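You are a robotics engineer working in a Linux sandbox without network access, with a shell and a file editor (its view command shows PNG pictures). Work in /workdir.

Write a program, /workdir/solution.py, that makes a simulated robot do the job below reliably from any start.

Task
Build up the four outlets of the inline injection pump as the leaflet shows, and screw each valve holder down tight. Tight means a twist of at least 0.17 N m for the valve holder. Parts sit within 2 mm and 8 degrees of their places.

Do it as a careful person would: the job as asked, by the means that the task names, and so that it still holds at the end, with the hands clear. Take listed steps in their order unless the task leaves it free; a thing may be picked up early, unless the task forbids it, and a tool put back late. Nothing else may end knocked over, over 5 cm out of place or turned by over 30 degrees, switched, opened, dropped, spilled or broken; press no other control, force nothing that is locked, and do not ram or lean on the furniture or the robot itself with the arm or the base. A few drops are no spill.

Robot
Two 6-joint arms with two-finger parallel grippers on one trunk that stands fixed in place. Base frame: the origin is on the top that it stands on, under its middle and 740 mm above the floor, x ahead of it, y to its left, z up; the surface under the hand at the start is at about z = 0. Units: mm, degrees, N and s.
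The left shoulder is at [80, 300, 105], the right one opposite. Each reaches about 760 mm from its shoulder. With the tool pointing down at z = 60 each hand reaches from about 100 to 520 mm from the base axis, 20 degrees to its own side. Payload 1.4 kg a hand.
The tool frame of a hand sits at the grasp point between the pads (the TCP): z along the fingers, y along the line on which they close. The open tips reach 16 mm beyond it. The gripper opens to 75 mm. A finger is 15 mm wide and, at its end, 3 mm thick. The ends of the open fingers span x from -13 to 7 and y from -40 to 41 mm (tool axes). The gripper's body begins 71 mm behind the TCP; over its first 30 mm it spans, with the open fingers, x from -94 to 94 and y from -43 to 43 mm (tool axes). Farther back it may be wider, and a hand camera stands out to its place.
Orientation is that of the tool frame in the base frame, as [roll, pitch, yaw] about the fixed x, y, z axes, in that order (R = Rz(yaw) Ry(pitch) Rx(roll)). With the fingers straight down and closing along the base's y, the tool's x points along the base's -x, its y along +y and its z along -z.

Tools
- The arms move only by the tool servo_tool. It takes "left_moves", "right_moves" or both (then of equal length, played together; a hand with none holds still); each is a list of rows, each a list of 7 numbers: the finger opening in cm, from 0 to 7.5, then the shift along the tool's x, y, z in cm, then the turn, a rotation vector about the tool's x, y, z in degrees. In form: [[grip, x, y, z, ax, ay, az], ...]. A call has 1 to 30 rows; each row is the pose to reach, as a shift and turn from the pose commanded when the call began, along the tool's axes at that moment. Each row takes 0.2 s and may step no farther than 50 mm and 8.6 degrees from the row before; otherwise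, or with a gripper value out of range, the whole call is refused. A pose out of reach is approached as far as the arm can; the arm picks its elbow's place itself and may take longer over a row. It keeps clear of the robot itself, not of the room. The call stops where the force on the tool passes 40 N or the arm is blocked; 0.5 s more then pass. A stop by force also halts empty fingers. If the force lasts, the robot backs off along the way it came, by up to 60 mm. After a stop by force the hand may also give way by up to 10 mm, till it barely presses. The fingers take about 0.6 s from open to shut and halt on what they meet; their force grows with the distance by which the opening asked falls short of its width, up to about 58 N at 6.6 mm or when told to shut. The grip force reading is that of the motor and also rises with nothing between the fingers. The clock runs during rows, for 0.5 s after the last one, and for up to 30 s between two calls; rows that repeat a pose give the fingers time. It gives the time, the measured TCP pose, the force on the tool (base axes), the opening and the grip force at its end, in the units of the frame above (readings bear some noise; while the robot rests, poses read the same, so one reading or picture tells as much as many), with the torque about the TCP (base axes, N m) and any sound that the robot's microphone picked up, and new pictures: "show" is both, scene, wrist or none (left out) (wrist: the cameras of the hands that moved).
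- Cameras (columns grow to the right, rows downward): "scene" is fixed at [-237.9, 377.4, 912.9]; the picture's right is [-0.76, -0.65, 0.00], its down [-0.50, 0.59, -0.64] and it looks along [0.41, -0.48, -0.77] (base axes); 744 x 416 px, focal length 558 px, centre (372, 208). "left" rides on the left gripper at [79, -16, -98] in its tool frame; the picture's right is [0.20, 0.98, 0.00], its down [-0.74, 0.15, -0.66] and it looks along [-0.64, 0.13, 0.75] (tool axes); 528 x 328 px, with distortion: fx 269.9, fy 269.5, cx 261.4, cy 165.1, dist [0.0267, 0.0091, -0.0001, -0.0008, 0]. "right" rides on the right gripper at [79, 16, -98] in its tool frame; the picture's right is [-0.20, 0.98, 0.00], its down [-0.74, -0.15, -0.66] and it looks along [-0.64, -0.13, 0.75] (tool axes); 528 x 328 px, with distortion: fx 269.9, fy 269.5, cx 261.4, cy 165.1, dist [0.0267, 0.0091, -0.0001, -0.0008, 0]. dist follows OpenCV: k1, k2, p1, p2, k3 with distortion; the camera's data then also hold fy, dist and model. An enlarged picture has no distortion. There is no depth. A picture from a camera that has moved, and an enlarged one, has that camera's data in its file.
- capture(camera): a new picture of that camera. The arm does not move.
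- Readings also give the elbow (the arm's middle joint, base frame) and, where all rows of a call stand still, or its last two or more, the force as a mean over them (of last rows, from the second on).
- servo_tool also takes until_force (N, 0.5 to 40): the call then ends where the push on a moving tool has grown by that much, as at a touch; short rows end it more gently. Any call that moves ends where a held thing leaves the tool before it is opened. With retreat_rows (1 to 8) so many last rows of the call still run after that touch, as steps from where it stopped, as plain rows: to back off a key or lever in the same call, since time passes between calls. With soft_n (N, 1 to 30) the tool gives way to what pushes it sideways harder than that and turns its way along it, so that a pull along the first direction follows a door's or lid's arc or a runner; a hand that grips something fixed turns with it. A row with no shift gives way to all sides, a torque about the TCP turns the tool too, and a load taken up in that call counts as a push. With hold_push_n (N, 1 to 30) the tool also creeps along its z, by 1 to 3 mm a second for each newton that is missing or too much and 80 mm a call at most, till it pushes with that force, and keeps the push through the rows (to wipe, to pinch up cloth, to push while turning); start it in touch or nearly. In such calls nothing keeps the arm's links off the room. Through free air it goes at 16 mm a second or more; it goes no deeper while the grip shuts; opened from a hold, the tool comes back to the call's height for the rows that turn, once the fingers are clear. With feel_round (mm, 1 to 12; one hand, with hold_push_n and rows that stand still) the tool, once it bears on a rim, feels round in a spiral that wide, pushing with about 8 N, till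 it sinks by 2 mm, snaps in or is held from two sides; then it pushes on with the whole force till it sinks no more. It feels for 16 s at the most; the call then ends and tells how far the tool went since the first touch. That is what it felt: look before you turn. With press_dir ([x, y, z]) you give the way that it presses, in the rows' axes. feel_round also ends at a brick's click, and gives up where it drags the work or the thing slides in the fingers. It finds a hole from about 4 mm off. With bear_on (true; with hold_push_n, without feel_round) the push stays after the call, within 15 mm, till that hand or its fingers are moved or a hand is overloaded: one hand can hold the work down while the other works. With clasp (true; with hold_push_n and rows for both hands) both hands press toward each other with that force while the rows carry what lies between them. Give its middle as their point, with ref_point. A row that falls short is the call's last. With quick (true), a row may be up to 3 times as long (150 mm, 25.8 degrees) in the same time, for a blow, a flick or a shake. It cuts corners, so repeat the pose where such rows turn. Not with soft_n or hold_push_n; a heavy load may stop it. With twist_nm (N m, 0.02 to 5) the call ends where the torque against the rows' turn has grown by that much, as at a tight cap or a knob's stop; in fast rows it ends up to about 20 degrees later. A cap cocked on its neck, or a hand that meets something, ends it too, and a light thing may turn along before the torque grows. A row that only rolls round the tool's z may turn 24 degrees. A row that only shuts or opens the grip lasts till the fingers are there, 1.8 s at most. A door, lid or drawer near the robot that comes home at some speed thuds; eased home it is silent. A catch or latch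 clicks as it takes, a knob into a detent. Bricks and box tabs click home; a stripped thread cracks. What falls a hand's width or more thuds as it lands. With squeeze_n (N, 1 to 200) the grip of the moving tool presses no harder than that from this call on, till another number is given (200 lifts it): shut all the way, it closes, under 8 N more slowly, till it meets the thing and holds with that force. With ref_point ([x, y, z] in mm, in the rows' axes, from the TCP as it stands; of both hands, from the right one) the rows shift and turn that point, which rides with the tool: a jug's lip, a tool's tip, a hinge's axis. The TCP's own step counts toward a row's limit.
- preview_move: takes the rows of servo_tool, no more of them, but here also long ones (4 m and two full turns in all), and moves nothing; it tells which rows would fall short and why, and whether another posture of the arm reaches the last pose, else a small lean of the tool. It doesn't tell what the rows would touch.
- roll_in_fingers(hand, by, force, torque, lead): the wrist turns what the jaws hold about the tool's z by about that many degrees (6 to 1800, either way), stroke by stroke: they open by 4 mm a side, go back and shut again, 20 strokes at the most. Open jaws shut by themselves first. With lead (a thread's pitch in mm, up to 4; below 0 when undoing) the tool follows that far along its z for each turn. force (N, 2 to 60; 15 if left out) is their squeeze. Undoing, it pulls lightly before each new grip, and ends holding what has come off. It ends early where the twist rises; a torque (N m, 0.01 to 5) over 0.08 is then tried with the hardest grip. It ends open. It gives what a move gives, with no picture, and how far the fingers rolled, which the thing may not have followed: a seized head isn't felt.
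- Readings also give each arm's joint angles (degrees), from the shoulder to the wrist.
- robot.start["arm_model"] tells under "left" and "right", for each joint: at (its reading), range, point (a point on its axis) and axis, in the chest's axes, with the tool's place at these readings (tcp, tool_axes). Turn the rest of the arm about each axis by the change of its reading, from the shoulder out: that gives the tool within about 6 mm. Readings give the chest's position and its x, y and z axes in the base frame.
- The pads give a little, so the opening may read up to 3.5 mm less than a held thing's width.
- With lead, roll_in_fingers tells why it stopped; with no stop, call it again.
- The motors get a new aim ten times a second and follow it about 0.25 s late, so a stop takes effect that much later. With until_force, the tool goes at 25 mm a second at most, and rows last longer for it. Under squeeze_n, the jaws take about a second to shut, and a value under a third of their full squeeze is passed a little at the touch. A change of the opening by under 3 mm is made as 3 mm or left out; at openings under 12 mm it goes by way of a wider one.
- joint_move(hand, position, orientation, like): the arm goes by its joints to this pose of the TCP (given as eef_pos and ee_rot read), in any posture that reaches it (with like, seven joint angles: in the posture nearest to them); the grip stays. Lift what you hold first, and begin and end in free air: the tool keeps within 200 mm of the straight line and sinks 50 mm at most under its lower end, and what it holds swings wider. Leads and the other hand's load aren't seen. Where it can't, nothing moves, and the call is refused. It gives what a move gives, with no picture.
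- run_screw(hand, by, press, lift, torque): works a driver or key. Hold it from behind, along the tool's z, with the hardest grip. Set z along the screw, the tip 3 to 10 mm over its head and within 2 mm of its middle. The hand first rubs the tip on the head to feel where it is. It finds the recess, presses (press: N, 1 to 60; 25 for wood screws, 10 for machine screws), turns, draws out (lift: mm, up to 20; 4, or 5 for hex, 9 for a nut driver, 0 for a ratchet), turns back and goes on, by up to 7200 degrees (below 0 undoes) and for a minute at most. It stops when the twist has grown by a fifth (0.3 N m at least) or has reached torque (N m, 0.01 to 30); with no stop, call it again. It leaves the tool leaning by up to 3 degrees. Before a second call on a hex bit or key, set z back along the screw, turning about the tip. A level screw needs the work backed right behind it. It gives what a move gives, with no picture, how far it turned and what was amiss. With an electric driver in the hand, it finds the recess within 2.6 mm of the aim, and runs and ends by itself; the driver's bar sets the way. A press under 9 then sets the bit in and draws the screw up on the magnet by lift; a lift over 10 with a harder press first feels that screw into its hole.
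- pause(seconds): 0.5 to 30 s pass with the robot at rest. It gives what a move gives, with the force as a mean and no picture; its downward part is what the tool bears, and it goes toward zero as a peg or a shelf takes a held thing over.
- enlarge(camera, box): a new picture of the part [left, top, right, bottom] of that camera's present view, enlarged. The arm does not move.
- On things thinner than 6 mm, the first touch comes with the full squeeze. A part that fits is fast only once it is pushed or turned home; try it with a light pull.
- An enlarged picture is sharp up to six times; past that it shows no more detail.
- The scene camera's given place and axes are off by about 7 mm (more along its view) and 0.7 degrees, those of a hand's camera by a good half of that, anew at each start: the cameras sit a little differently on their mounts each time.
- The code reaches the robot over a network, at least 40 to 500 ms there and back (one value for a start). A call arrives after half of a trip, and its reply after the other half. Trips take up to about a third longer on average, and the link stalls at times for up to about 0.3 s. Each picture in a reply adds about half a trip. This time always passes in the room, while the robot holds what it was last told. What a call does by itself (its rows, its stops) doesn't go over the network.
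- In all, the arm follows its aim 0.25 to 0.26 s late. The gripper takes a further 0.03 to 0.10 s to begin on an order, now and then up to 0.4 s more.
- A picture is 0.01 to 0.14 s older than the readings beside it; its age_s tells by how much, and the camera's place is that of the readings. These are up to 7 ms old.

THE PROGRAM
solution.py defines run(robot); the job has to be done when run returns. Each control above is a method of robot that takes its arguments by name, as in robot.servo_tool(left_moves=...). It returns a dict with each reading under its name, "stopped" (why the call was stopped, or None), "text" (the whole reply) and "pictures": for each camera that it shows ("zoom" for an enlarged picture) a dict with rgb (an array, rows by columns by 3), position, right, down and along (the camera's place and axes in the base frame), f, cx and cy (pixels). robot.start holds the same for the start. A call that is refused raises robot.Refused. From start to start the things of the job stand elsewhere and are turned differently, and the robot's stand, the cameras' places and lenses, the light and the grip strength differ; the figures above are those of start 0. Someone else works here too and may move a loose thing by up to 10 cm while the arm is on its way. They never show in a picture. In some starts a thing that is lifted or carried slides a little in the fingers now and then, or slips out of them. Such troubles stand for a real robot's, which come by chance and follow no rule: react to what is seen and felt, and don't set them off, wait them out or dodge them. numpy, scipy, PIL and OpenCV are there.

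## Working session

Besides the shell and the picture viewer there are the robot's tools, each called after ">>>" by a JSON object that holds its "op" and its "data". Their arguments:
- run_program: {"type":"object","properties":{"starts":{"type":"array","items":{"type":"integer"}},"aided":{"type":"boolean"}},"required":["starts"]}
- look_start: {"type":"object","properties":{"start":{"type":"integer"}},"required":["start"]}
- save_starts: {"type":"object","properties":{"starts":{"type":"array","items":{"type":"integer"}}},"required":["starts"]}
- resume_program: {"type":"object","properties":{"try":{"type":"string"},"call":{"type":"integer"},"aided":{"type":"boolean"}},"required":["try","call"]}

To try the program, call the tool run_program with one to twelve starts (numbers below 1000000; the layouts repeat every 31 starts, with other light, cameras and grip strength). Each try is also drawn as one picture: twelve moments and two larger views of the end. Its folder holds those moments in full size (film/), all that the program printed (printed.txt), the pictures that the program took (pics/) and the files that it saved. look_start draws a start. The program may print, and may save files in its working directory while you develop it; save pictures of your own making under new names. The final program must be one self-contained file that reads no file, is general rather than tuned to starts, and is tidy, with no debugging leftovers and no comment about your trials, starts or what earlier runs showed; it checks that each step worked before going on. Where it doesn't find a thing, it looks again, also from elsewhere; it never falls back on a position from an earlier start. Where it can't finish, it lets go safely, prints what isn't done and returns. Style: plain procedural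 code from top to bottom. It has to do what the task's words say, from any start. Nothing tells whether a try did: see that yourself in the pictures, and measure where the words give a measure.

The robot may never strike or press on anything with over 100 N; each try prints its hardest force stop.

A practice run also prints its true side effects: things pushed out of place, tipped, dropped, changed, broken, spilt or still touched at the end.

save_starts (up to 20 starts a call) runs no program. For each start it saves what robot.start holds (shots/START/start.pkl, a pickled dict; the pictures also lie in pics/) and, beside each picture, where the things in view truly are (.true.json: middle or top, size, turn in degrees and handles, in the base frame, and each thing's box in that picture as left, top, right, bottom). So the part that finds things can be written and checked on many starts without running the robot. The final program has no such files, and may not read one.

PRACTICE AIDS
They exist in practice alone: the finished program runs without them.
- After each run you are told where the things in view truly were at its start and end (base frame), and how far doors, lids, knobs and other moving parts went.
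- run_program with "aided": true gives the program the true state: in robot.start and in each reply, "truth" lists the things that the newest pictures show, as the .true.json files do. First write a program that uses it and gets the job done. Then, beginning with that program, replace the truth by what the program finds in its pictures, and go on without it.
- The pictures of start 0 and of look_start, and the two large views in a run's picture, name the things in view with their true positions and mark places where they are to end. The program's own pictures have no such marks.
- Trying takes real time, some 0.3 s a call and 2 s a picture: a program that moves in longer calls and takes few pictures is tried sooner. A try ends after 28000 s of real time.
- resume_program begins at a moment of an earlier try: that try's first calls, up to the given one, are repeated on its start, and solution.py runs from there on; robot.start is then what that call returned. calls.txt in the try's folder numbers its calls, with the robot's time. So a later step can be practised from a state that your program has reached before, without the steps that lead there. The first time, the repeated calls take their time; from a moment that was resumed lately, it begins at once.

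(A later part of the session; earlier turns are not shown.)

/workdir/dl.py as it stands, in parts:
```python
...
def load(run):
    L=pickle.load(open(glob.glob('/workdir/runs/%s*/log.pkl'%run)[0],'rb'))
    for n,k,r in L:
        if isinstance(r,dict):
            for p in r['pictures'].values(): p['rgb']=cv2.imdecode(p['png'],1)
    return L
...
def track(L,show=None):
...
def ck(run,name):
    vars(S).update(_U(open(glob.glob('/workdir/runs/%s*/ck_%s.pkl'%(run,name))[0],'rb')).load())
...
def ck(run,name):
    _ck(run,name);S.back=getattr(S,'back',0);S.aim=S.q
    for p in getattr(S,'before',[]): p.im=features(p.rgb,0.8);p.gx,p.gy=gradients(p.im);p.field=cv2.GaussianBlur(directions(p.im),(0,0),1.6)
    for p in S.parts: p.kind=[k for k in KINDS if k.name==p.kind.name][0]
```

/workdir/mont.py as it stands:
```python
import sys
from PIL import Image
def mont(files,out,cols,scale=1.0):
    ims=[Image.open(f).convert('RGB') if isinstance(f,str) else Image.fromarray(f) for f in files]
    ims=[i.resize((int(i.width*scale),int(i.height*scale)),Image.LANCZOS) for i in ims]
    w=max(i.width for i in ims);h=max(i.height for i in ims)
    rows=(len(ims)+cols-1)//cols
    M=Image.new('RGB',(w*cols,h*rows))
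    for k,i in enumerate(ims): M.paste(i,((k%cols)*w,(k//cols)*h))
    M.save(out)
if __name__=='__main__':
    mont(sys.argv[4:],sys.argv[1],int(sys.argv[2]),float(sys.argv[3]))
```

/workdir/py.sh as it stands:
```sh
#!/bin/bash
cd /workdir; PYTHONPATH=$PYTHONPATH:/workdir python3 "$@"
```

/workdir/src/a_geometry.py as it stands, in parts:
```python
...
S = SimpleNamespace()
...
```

```bash
cd /workdir && cut -c1-420 runs/031_start3/detail.txt | head -150
```

```text
 692 PLAN valve holder bore 3 (144.4 -451.6 -0.4 lean 0 head -1) ('tilt', 20, 'yaw', 0, 22) cpu 3.8
 695     watch [ 2.3 -0.2 -0.6 -0.3 -0.2 -0.6] 0.79 394 err [-17.7  -0.3 -44.9   0.2  -0.2  -0. ]
 699     watch [-0.7 -1.   1.  -0.1  0.1  0.1] 0.78 394 err [-0.3 -0.3  0.5  0.2  0.  -0. ]
 702     watch [ 0.2  0.4 -0.1  0.   0.  -0.3] 0.77 396 err [-0.   0.3 -0.2  0.1 -0.2  0.2]
 704     watch [ 0.  -0.3 -0.   0.2  0.1  0.4] 0.74 316 err [ 0.3 -0.1 -0.4 -0.  -0.2 -0.1]
 705   taken [ 0.2 -0.3 -0.3  0.2  0.4  0.3] 21.6
 713     foot [-0.1  0.2 25.4] held [ 0.6 -0.1 -0.4  0.2  1.1  0.1] 0.75 [-0.5, 1.5, -1.5] 21.6
 715     foot [ 1.6  1.8 17.2] held [ 0.3 -0.1 -0.2  0.1  0.8 -0. ] 0.74 [0.7, -0.2, -0.2] 21.6
 721     foot [ 0.4 -0.5 24.3] held [ 0.5 -0.1 -0.3  0.2  1.   0. ] 0.74 [-0.1, 0.1, -1.1] 21.6
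 723     foot [ 0.6  0.1 18.3] held [ 0.3 -0.1 -0.2  0.1  0.8 -0. ] 0.73 [1.1, -1.6, 0.5] 21.6
 723 TRY feel3 0 0
 728     foot [-0.7  0.4  7.4] held [ 0.3 -0.1 -0.2  0.2  1.1 -0. ] 0.73 [-0.9, 0.8, -1.4] 21.6
 729 FEEL None clock: 1372.3 | left_eef_pos: [398.9, 297.5, 122.5] | left_ee_rot: [-179.8, 0.3, -179.7] | left_force: [-0.6, -1.0, 0.0] | left_mean force: [0.07, -0.02, -0.03] | left_moment: [0.03, 0.02, 0.03] | left_width: 74.9 | left_grip_force: 0.1 | left_joint angles: [0.2, 24.7, 0.0, 75.0, 80.0, 89.8, 0.6] | left_elbow: [190.0, 299.0, 345.1] | right_eef_pos: [281.9, -599.2, 160.9] | right_ee_rot: [179.4, 18.0, 1
 729    took 18.799999999999955
 730     foot [2.  3.4 2.6] held [ 0.  -0.   0.   0.2  1.2 -0.1] 0.72 [-1.7, 0.8, 6.7] 21.6
 731 TRY feel3 1.5 0
 737     foot [-0.9  2.3  4.4] held [ 0.2 -0.1 -0.1  0.1  1.3 -0.1] 0.73 [-0.1, -0.3, -0.7] 21.6
 744     foot [-2.4  1.   4.8] held [ 0.1 -0.  -0.1  0.   1.1 -0.3] 0.73 [-0.3, 1.2, -1.5] 21.6
 745 FEEL None clock: 1411.4 | left_eef_pos: [398.9, 297.5, 122.5] | left_ee_rot: [-179.8, 0.3, -179.7] | left_force: [0.1, 0.4, 0.6] | left_mean force: [-0.01, -0.01, 0.04] | left_moment: [0.01, 0.03, 0.01] | left_width: 74.9 | left_grip_force: 0.0 | left_joint angles: [0.3, 24.7, 0.0, 75.0, 80.0, 89.8, 0.6] | left_elbow: [190.0, 299.0, 345.1] | right_eef_pos: [279.8, -597.5, 161.2] | right_ee_rot: [179.2, 18.7, 163
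 745    took 18.300000000000182
 746     foot [1.7 2.1 2.4] held [-0.  -0.   0.2 -0.1  0.8 -0.1] 0.73 [0.0, -3.4, 3.8] 21.6
 747 TRY feel3 0 1.5
 754      locate pump 0 [-0.  -2.2 -0.5  0.2 -0.1  0. ] 0.68 232
 754     foot [-4.6 -1.   4.2] held [ 0.3 -0.1  0.1 -0.3  0.3 -0.4] 0.74 [-0.3, -0.9, 0.2] 21.6
 761     foot [-2.  -0.7  5.8] held [ 0.3 -0.1  0.1 -0.2  0.5 -0.4] 0.73 [-0.3, 0.8, -1.1] 21.6
 762 FEEL None clock: 1453.1 | left_eef_pos: [398.9, 297.5, 122.5] | left_ee_rot: [-179.8, 0.3, -179.7] | left_force: [-0.6, 0.4, -0.8] | left_mean force: [-0.03, 0.02, 0.01] | left_moment: [-0.01, -0.02, -0.01] | left_width: 74.9 | left_grip_force: 0.1 | left_joint angles: [0.3, 24.7, 0.0, 75.0, 80.0, 89.8, 0.6] | left_elbow: [190.0, 299.0, 345.1] | right_eef_pos: [281.6, -599.2, 157.1] | right_ee_rot: [177.5, 16.2,
 762    took 18.699999999999818
 763     foot [ 0.7  1.9 -2.7] held [ 0.1 -0.   0.8 -0.5 -0.2 -0.4] 0.72 [-2.8, 2.4, 1.6] 21.6
 764 TRY feel3 -1.5 0
 769     foot [-2.7  0.2  5.5] held [-0.1 -0.1  0.8 -1.  -0.2 -0.8] 0.71 [-0.8, 1.1, -1.3] 21.6
 775     foot [-1.8 -1.5  5.8] held [-0.1 -0.   0.8 -0.9 -0.2 -0.6] 0.71 [0.3, 0.4, -1.0] 21.6
 776 FEEL None clock: 1489.2 | left_eef_pos: [398.9, 297.5, 122.5] | left_ee_rot: [-179.8, 0.3, -179.7] | left_force: [0.5, -0.1, 0.2] | left_mean force: [0.02, 0.04, 0.04] | left_moment: [0.02, -0.02, 0.01] | left_width: 74.9 | left_grip_force: 0.1 | left_joint angles: [0.3, 24.7, 0.0, 75.0, 80.0, 89.8, 0.6] | left_elbow: [190.0, 299.0, 345.1] | right_eef_pos: [277.1, -599.2, 159.5] | right_ee_rot: [179.1, 19.5, 163
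 776    took 18.90000000000009
 777      locate pump 0 [ 1.9 -0.4  0.6 -0.1  0.1  0.3] 0.7 226
 777     foot [1.1 2.  1.5] held [ 0.2 -0.   0.7 -0.8 -0.1 -0.4] 0.73 [-0.3, 0.2, 5.2] 21.6
 778 TRY feel3 0 -1.5
 785     foot [-1.5 -3.5  4. ] held [-0.2  0.   0.9 -0.8 -0.7 -0.4] 0.71 [0.4, 1.4, 0.3] 21.6
 792     foot [ 1.9 -3.4  5.2] held [ 0.2 -0.   0.7 -0.6 -0.3 -0.4] 0.7 [-0.2, -0.1, 0.5] 21.6
 793 FEEL None clock: 1530.9 | left_eef_pos: [398.9, 297.5, 122.5] | left_ee_rot: [-179.8, 0.3, -179.7] | left_force: [-0.4, 0.7, 0.2] | left_mean force: [-0.04, 0.02, -0.03] | left_moment: [-0.01, -0.04, 0.02] | left_width: 74.9 | left_grip_force: 0.1 | left_joint angles: [0.3, 24.7, 0.0, 75.0, 80.0, 89.8, 0.6] | left_elbow: [190.0, 299.0, 345.1] | right_eef_pos: [277.5, -600.9, 156.6] | right_ee_rot: [177.6, 17.5, 
 793    took 18.700000000000045
 794      locate pump 0 [ 1.8 -1.3  0.5  0.   0.1  0.2] 0.72 230
 794     foot [ 0.8  2.  -2.2] held [ 0.5 -0.   0.5 -0.5  1.2 -0.5] 0.7 [1.6, 2.6, 9.7] 21.6
 795 TRY own 0 0
 802      locate pump 0 [-1.7  0.9 -0.7  0.   0.  -0. ] 0.7 224
 802     foot [ 2.2 -4.   3.7] held [ 0.3  0.   0.5 -0.5  1.3 -0.4] 0.68 [-1.5, 0.8, -1.5] 21.6
 808     foot [ 1.2 -1.9  5.7] held [ 0.2  0.   0.5 -0.5  1.2 -0.4] 0.69 [-0.7, 1.1, -2.0] 21.6
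 809    took 7.5
 810     HOLD CHANGED [ 0.8 -0.1 -0.5 -0.1  0.4 -0.3] [ 1.  -0.1 -0.5 -0.1  0.4 -0.3] 0.75
 810     foot [ 0.8  1.7 -1.8] held [ 1.  -0.1 -0.5 -0.1  0.4 -0.3] 0.75 [-0.1, -0.2, -1.7] 21.6
 811 TRY own 1.5 0
 816     foot [0.9 0.2 6.3] held [-0.1  0.  -0.1  0.2  1.   0. ] 0.71 [-0.2, -0.2, -1.2] 21.6
 820     foot [-0.1  1.2  6.7] held [ 0.1  0.  -0.2  0.2  1.1  0. ] 0.73 [-1.7, 1.1, -1.2] 21.6
 821    took 7.7000000000000455
 822     foot [ 1.   1.9 -1.1] held [ 0.1  0.  -0.5  0.4  1.1 -0.4] 0.74 [-0.3, 1.9, -1.3] 21.6
 823 TRY own 0 1.5
 826     foot [-1.2  0.2  5.4] held [ 0.1  0.  -0.5  0.5  1.5 -0.4] 0.73 [0.4, 0.4, -0.3] 21.6
 827    took 7.5
 828     foot [-0.3  2.4  1.1] held [ 0.   0.  -0.5  0.5  1.6 -0.3] 0.74 [-0.8, 1.3, -1.5] 21.6
 829 TRY own -1.5 0
 833     foot [-0.2 -0.7  6.4] held [ 0.1  0.  -0.5  0.6  1.6 -0.5] 0.73 [-0.3, 0.6, -0.1] 21.6
 834    took 7.5
 835     foot [1.5 3.2 3.3] held [ 0.2  0.  -0.6  0.6  2.  -0.3] 0.74 [-0.4, 1.4, 1.2] 21.6
 836 TRY own 0 -1.5
 840     foot [ 1.6 -1.6  6.2] held [-0.1  0.1 -0.4  0.6  1.4 -0.3] 0.72 [-0.2, 0.7, -1.5] 21.6
 845     foot [ 1.3 -1.1  5.9] held [ 0.1  0.  -0.5  0.6  1.7 -0.4] 0.73 [-0.8, 1.4, -1.1] 21.6
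 846    took 7.400000000000091
 847     foot [1.3 1.8 3.5] held [-0.1  0.1 -0.4  0.5  1.5 -0.4] 0.73 [-1.0, 1.5, 2.5] 21.6
 848 TRY feel2 0 0
 852     foot [0.5 0.5 6.4] held [ 0.   0.  -0.5  0.5  1.5 -0.3] 0.73 [1.5, -2.3, 2.7] 21.6
 853    [stopped: stopped in row 3 (right hand): it sank and bears again, or is held from two sides; the commanded pose is now the measured one]
 853 FEEL stopped in row 3 (right hand): it sank and bears again, or is held from two sides; the commanded pose is now the measured one clock: 1636.5 | left_eef_pos: [398.9, 297.5, 122.5] | left_ee_rot: [-179.8, 0.3, -179.7] | left_force: [-0.2, 0.0, -0.3] | left_mean force: [-0.04, -0.18, 0.03] | left_moment: [0.0, 0.02, -0.01] | left_width: 74.9 | left_grip_force: 0.0 | left_joint angles: [0.3, 24.7, 0.0, 75.0, 80.
 853    took 5.7999999999999545
 854     HOLD CHANGED [-1.1 -0.1 -0.6 -0.2  2.5 -0.2] [ 0.1  0.  -0.6 -0.2  2.5 -0.2] 0.72
 854     foot [ 0.8  1.8 -1.8] held [ 0.1  0.  -0.6 -0.2  2.5 -0.2] 0.72 [0.1, 2.1, 1.1] 21.6
 855 TRY feel2 1.5 0
 858     foot [0.4 0.8 5.7] held [ 0.1 -0.  -0.2 -0.5 -0.1 -0.1] 0.73 [-0.6, 1.6, -0.7] 21.6
 859 FEEL None clock: 1659.2 | left_eef_pos: [398.9, 297.5, 122.5] | left_ee_rot: [-179.8, 0.3, -179.7] | left_force: [0.1, 1.0, 0.1] | left_mean force: [-0.08, 0.01, -0.03] | left_moment: [0.0, 0.0, 0.04] | left_width: 74.9 | left_grip_force: 0.0 | left_joint angles: [0.3, 24.7, 0.0, 75.0, 80.0, 89.8, 0.6] | left_elbow: [190.0, 299.0, 345.1] | right_eef_pos: [278.1, -599.8, 157.1] | right_ee_rot: [178.0, 20.7, 162.8
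 859    took 18.799999999999955
 860     foot [ 1.5  2.6 -2. ] held [-0.1  0.1  0.3  0.4  1.6 -0.1] 0.71 [-1.5, 1.6, 6.5] 21.8
 861 TRY feel2 0 1.5
 867     foot [-1.9 -1.3  4.4] held [ 0.   0.   0.3 -0.1  1.3 -0.2] 0.72 [0.7, -0.4, -0.7] 21.6
 872     foot [-1.6 -0.3  6.4] held [ 0.   0.   0.3 -0.   1.4 -0. ] 0.72 [-0.2, -0.1, -1.2] 21.6
 873 FEEL None clock: 1694.6 | left_eef_pos: [398.9, 297.5, 122.5] | left_ee_rot: [-179.8, 0.3, -179.7] | left_force: [-0.2, 0.3, -0.1] | left_mean force: [0.03, -0.04, -0.06] | left_moment: [-0.02, -0.04, -0.02] | left_width: 74.9 | left_grip_force: 0.1 | left_joint angles: [0.3, 24.7, 0.0, 75.0, 80.0, 89.8, 0.6] | left_elbow: [190.0, 299.0, 345.1] | right_eef_pos: [278.7, -597.6, 160.2] | right_ee_rot: [179.0, 22.6
 873    took 18.5
 874     foot [1.4 3.1 2.3] held [-0.2  0.1  0.4  0.1  1.1 -0. ] 0.71 [-0.8, 0.6, 6.7] 21.6
 875 TRY feel2 -1.5 0
 882     foot [-2.1 -1.5  3.7] held [ 0.   0.   0.4 -0.2  0.6 -0.1] 0.72 [0.5, 0.6, -0.4] 21.6
 889     foot [-2.6 -3.6  5.6] held [ 0.   0.   0.4 -0.2  0.5 -0.1] 0.72 [0.4, 2.3, 0.2] 21.6
 890 FEEL None clock: 1735.7 | left_eef_pos: [398.9, 297.5, 122.5] | left_ee_rot: [-179.8, 0.3, -179.7] | left_force: [0.1, 0.8, -0.2] | left_mean force: [0.05, -0.06, 0.0] | left_moment: [-0.01, 0.02, 0.01] | left_width: 74.9 | left_grip_force: 0.0 | left_joint angles: [0.3, 24.7, 0.0, 75.0, 80.0, 89.8, 0.6] | left_elbow: [190.0, 299.0, 345.1] | right_eef_pos: [274.5, -597.3, 161.5] | right_ee_rot: [177.5, 20.5, 163
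 890    took 18.299999999999955
 891     foot [-0.8 -0.6  2.7] held [-0.2  0.1  0.5 -0.1  0.5 -0.1] 0.7 [-0.4, -1.3, 8.9] 21.6
 892 TRY feel2 0 -1.5
 899     foot [-0.7 -1.8  3.2] held [ 0.   0.1  0.4 -0.   0.5 -0. ] 0.72 [2.9, -1.3, 1.3] 21.6
 906     foot [ 0.3 -3.2  4.3] held [-0.   0.1  0.4  0.   0.4 -0. ] 0.71 [2.0, -2.0, 0.6] 21.6
 907 FEEL None clock: 1777.1 | left_eef_pos: [398.9, 297.5, 122.5] | left_ee_rot: [-179.8, 0.3, -179.7] | left_force: [0.1, -0.5, 1.1] | left_mean force: [0.05, -0.03, -0.03] | left_moment: [-0.01, 0.01, 0.01] | left_width: 74.9 | left_grip_force: 0.1 | left_joint angles: [0.3, 24.7, 0.0, 75.0, 80.0, 89.8, 0.6] | left_elbow: [190.0, 299.0, 345.1] | right_eef_pos: [273.9, -599.4, 161.5] | right_ee_rot: [177.6, 21.1, 1
 907    took 18.59999999999991
 908     foot [ 1.1 -0.5  2.6] held [0.  0.1 0.4 0.1 0.5 0. ] 0.74 [0.4, -0.3, 5.7] 21.6
 916     foot [-0.4 -2.7  3.8] held [-0.1  0.1  0.5 -0.   0.3 -0. ] 0.71 [2.0, -0.8, 1.0] 21.6
 917 FEEL None clock: 1807.3 | left_eef_pos: [398.9, 297.5, 122.5] | left_ee_rot: [-179.8, 0.3, -179.7] | left_force: [-0.3, 0.6, -0.7] | left_mean force: [-0.07, 0.05, -0.02] | left_moment: [-0.01, -0.02, -0.01] | left_width: 74.9 | left_grip_force: 0.0 | left_joint angles: [0.3, 24.7, 0.0, 75.0, 80.0, 89.8, 0.6] | left_elbow: [190.0, 299.0, 345.1] | right_eef_pos: [274.7, -598.9, 162.0] | right_ee_rot: [177.9, 19.6
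 918     foot [ 0.1 -1.1  2.7] held [0.1 0.1 0.4 0.  0.3 0.1] 0.72 [-0.2, -0.4, 5.9] 21.6
 925     foot [-0.5 -1.8  3. ] held [-0.1  0.1  0.5 -0.   0.2  0. ] 0.71 [0.4, 1.1, -1.4] 21.6
 926 FEEL None clock: 1836.6 | left_eef_pos: [398.9, 297.5, 122.5] | left_ee_rot: [-179.8, 0.3, -179.7] | left_force: [0.4, 0.0, -0.5] | left_mean force: [-0.03, 0.0, 0.04] | left_moment: [0.06, 0.02, 0.02] | left_width: 74.9 | left_grip_force: 0.1 | left_joint angles: [0.3, 24.7, 0.0, 75.0, 80.0, 89.8, 0.6] | left_elbow: [190.0, 299.0, 345.1] | right_eef_pos: [276.8, -596.8, 161.5] | right_ee_rot: [178.4, 20.5, 162.
 927     foot [ 0.  -0.4  2.6] held [ 0.1  0.   0.4  0.   0.3 -0.1] 0.74 [0.0, -0.4, 8.8] 21.6
 934     foot [-2.5 -1.3  3.5] held [-0.   0.   0.5 -0.1 -0.2 -0.4] 0.7 [-0.3, 0.2, -0.8] 21.6
 935 FEEL None clock: 1865.8 | left_eef_pos: [398.9, 297.5, 122.5] | left_ee_rot: [-179.8, 0.3, -179.7] | left_force: [-0.2, -0.3, 0.1] | left_mean force: [0.0, 0.04, -0.02] | left_moment: [-0.01, -0.02, -0.04] | left_width: 74.9 | left_grip_force: 0.0 | left_joint angles: [0.3, 24.7, 0.0, 75.0, 80.0, 89.8, 0.6] | left_elbow: [190.0, 299.0, 345.1] | right_eef_pos: [275.7, -597.7, 161.4] | right_ee_rot: [177.3, 20.7, 
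 936     foot [-0.6  0.3  2.3] held [ 0.3  0.   0.4 -0.1 -0.2 -0.2] 0.72 [-0.6, 0.6, 5.1] 21.6
 943     foot [-2.6 -2.8  4. ] held [-0.   0.1  0.6 -0.2 -0.8 -0.1] 0.69 [0.1, 0.9, -0.6] 21.6
 944 FEEL None clock: 1894.8 | left_eef_pos: [398.9, 297.5, 122.5] | left_ee_rot: [-179.8, 0.3, -179.7] | left_force: [-0.1, 1.1, 0.0] | left_mean force: [-0.01, 0.04, -0.01] | left_moment: [0.03, 0.03, 0.01] | left_width: 74.9 | left_grip_force: 0.0 | left_joint angles: [0.3, 24.7, 0.0, 75.0, 80.0, 89.8, 0.6] | left_elbow: [190.0, 299.0, 345.1] | right_eef_pos: [273.8, -597.4, 161.6] | right_ee_rot: [177.6, 21.1, 16
 945     foot [-0.8 -0.9  2.3] held [ 0.1  0.1  0.7 -0.2 -1.2 -0.1] 0.72 [3.0, -2.2, 5.1] 21.6
 947     turn 100 [ -1.8 -23. ] Mz 0.06 [0.2, 0.3, 11.6] 21.8
 951 ## Traceback (most recent call last):
  File "solution.py", line 2114, in run
    if '_resumed' in globals(): _resumed()
                                ~~~~~~~~^^
  File "solution.py", line 2043, in _resumed
    screw(part)
    ~~~~~^^^^^^
  File "solution.py", line 2079, in g
    try: r=f(*a,**k)
           ~^^^^^^^^
  File "solution.py", line 1637, in screw
    z, flats = watch_holder(part)
               ~~~~~~~~~~~~^^^^^^
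  File "solution.py", line 2079, in g
    try: r=f(*a,**k)
           ~^^^^^^^^
  File "solution.py", line 1616, in watch_holder
    lose(part, 'is not in its bore')
    ~~~~^^^^^^^^^^^^^^^^^^^^^^^^^^^^
  File "solution.py", line 1387, in lose
    raise RuntimeError(f'a {part.kind.name} {how}')
RuntimeError: a valve holder is not in its bore

 951 ## clock 1909.4 pics 117 real s 1595 cpu 18
```

```bash
cd /workdir && cat prof.py; cat > /tmp/a.py <<'E'
from dl import *
L=load('031_start3')
track(L[692:]) if 0 else None
ck('030_start3','692');S.robot=None
ims=[]
for c in (810,854,860,945):
    for n,p in L[c][2]['pictures'].items(): ims.append(cv2.resize(p['rgb'],None,fx=1.5,fy=1.5,interpolation=cv2.INTER_CUBIC))
mont(ims,'/tmp/m1.png',2,1)
E
./py.sh /tmp/a.py
```

```text
from dl import *
import re
def lathe(*sections,extra=[]):
    edges=list(extra);solids=[]
    for sec in sections:
        solids.append(hull([p for r,z in sec for p in polygon(r,z,20)]))
        for r,z in sec: edges+=ring(r,z)
        for (r0,z0),(r1,z1) in zip(sec,sec[1:]):
            if r0==r1 and z1-z0>2.2: edges+=side(r0,z0+.5,z1-.5)
    return shape(edges,solids,None,1.2)
M={0:(dict(r0=6.8,z1=2,r1=8,z2=38,r3=10.3,z3=38.7,r4=11,z4=46.5,r5=10.5,H=47,rd=4),lambda p:lathe([(p.r0,0),(p.r1,p.z1),(p.r1,p.z2)],[(p.r3,p.z2),(p.r4,p.z3),(p.r4,p.z4),(p.r5,p.H)],extra=ring(p.rd,p.H+.1))),
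1:(dict(r0=10.2,z1=.8,r1=11,z2=3.7,r2=10.6,z3=4,r3=7,z4=15,r4=6,z5=16.2,r5=3,z6=21,r6=1.8,H=22.4),lambda p:lathe([(p.r0,0),(p.r1,p.z1),(p.r1,p.z2),(p.r2,p.z3)],[(p.r3,p.z3),(p.r3,p.z4),(p.r4,p.z5)],[(p.r5,p.z5),(p.r5,p.z6),(p.r6,p.H)])),
2:(dict(r=11,H=2,ri=7.5),lambda p:lathe([(p.r,0),(p.r,p.H)],extra=ring(p.ri,p.H+.01))),
3:(dict(r=5.8,z0=1,z1=18,ri=4,zi=18.3),lambda p:lathe([(p.r,p.z0),(p.r,p.z1)],extra=ring(p.ri,p.zi)))}
def collect():
    D={k:[] for k in range(4)}
    for run,txt,c in (('010','runs/010_start2/printed.txt','3'),('011_start4','runs/011_start4/detail.txt','3'),('011_start1','runs/011_start1/detail.txt','1'),('011_start5','runs/011_start5/detail.txt','2')):
        L=load(run);ck(run,c)
        for m in re.finditer(r'^(pump barrel|delivery valve|copper washer|valve spring) (\d) (\d+) (\S+) (\S+) \[(\d+)\]',open(txt).read(),re.M):
            n=[k.name for k in KINDS].index(m[1]);k=KINDS[n];c0=int(m[6])
            if run=='011_start1' and n>1 or run=='011_start5' and m[2]=='0': continue
            g=next((c for c in range(c0+1,len(L)) if L[c][1].get('squeeze_n')==35),None)
            if g is None: continue
            gate=next((c for c in range(g+3,len(L)-1) if L[c+1][0]=='enlarge'),None)
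            for c,held in ((g-2,0),(g,0),(gate,1)):
                pics=pics_at(L,c);S.fix=np.eye(4);[aim(p) for p in pics]
                if len(pics)<2 or held and S.width<k.width-2: continue
                a=S.pump if held else S.board;keep=S.parts;S.parts=[];f=locate(pics,a);S.parts=keep
                if not f.good: continue
                if held: T=tool()@inv(grasp(k,int(m[3])))
                else:
                    T=S.board.pose@flat(k.row,COLUMNS[int(m[2])],k.foot,float(m[4]))
                D[n].append((pics[1],T,held,[(a.pose,a.form)]))
    return D
if __name__=='__main__':
  D=collect();ims=[]
  for n in range(4):
    P,make=M[n];k=KINDS[n];names=list(P);th=np.array([P[a] for a in names],float);th0=th.copy()
    form=lambda t:make(SimpleNamespace(**dict(zip(names,t))))
    poses=[d[1] for d in D[n]]
    for it in range(5):
        F=form(th);Fs=[form(th+.01*e) for e in np.eye(len(th))];H=np.eye(len(th))*30;b=-30*(th-th0);xs=[]
        for j,(pic,T0,held,oth) in enumerate(D[n]):
            sig=(1.5,1,1.5,.5,2,.01) if held else (1.5,1.5,.25,.3,.3,.01)
            f=fit([pic],[(poses[j],F)],oth,poses[j]@flat(0,0,k.tips),sig,(2.5,1.5,1,.6,.4) if it==0 else(.5,.3));poses[j]=T=f.motion@poses[j]
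            if f.score<.3: continue
            eye=apply(inv(T),pic.camera[:3,3]);p,w=outline(F.edges,F.step,eye);dp=[]
            for G in Fs:
                pp=outline(G.edges,G.step,eye)[0];dp.append((pp-p)/.01 if pp.shape==p.shape else 0*p)
            W=apply(T,p);keep=in_view(pic,W)&~hidden(W,pic.camera[:3,3],[(T,F)]+oth+pic.cover);W=W[keep]
            uv,nr=normals_of(pic,W,(w@T[:3,:3].T)[keep]);off,wt=nearest_edges(pic,uv,nr,2.5);wt=wt/(1+off**2)
            pc=apply(inv(pic.camera),W);g=np.c_[nr,-(nr*pc[:,:2]).sum(1)/pc[:,2]]*pic.f/pc[:,2:]@pic.camera[:3,:3].T
            Jp=np.c_[g@T[:3,:3],np.radians(np.cross(W-T[:3,3],g))@T[:3,:3]];Jt=np.array([((d@T[:3,:3].T)[keep]*g).sum(1) for d in dp]).T
            A=Jp.T@(Jp*wt[:,None])+np.diag(1/np.square(sig))*4;B=Jp.T@(Jt*wt[:,None]);x0=untwist(inv(T0)@T);r=Jp.T@(wt*off)-x0/np.square(sig)*4*(1,1,1,1,1,0)
            H+=Jt.T@(Jt*wt[:,None])-B.T@np.linalg.solve(A,B);b+=Jt.T@(wt*off)-B.T@np.linalg.solve(A,r);xs.append((held,*x0,f.score))
        th+=np.linalg.solve(H,b).clip(-.4,.4)
    xs=np.array(xs);print(k.name,len(xs),dict(zip(names,th.round(2).tolist())));print('  stand',xs[xs[:,0]==0].mean(0).round(2),'held',xs[xs[:,0]==1].mean(0).round(2),xs[xs[:,0]==1].std(0).round(2))
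    for j in (1,2):
        p=D[n][j][0];T=poses[j];u=project(p,apply(T,(0,0,k.height/2)));s=3;a=cv2.resize(p.rgb,None,fx=s,fy=s,interpolation=cv2.INTER_CUBIC);a=(255*(a/255.)**.6).astype('u1')
        im=draw(p,[(T,form(th))],D[n][j][3],s=s,im=a);x,y=(u*s).astype(int);x0=max(0,x-220);y0=min(max(0,y-300),im.shape[0]-600);ims.append(im[y0:y0+600,x0:x0+440])
  mont(ims,'/tmp/m1.png',4,1)
```

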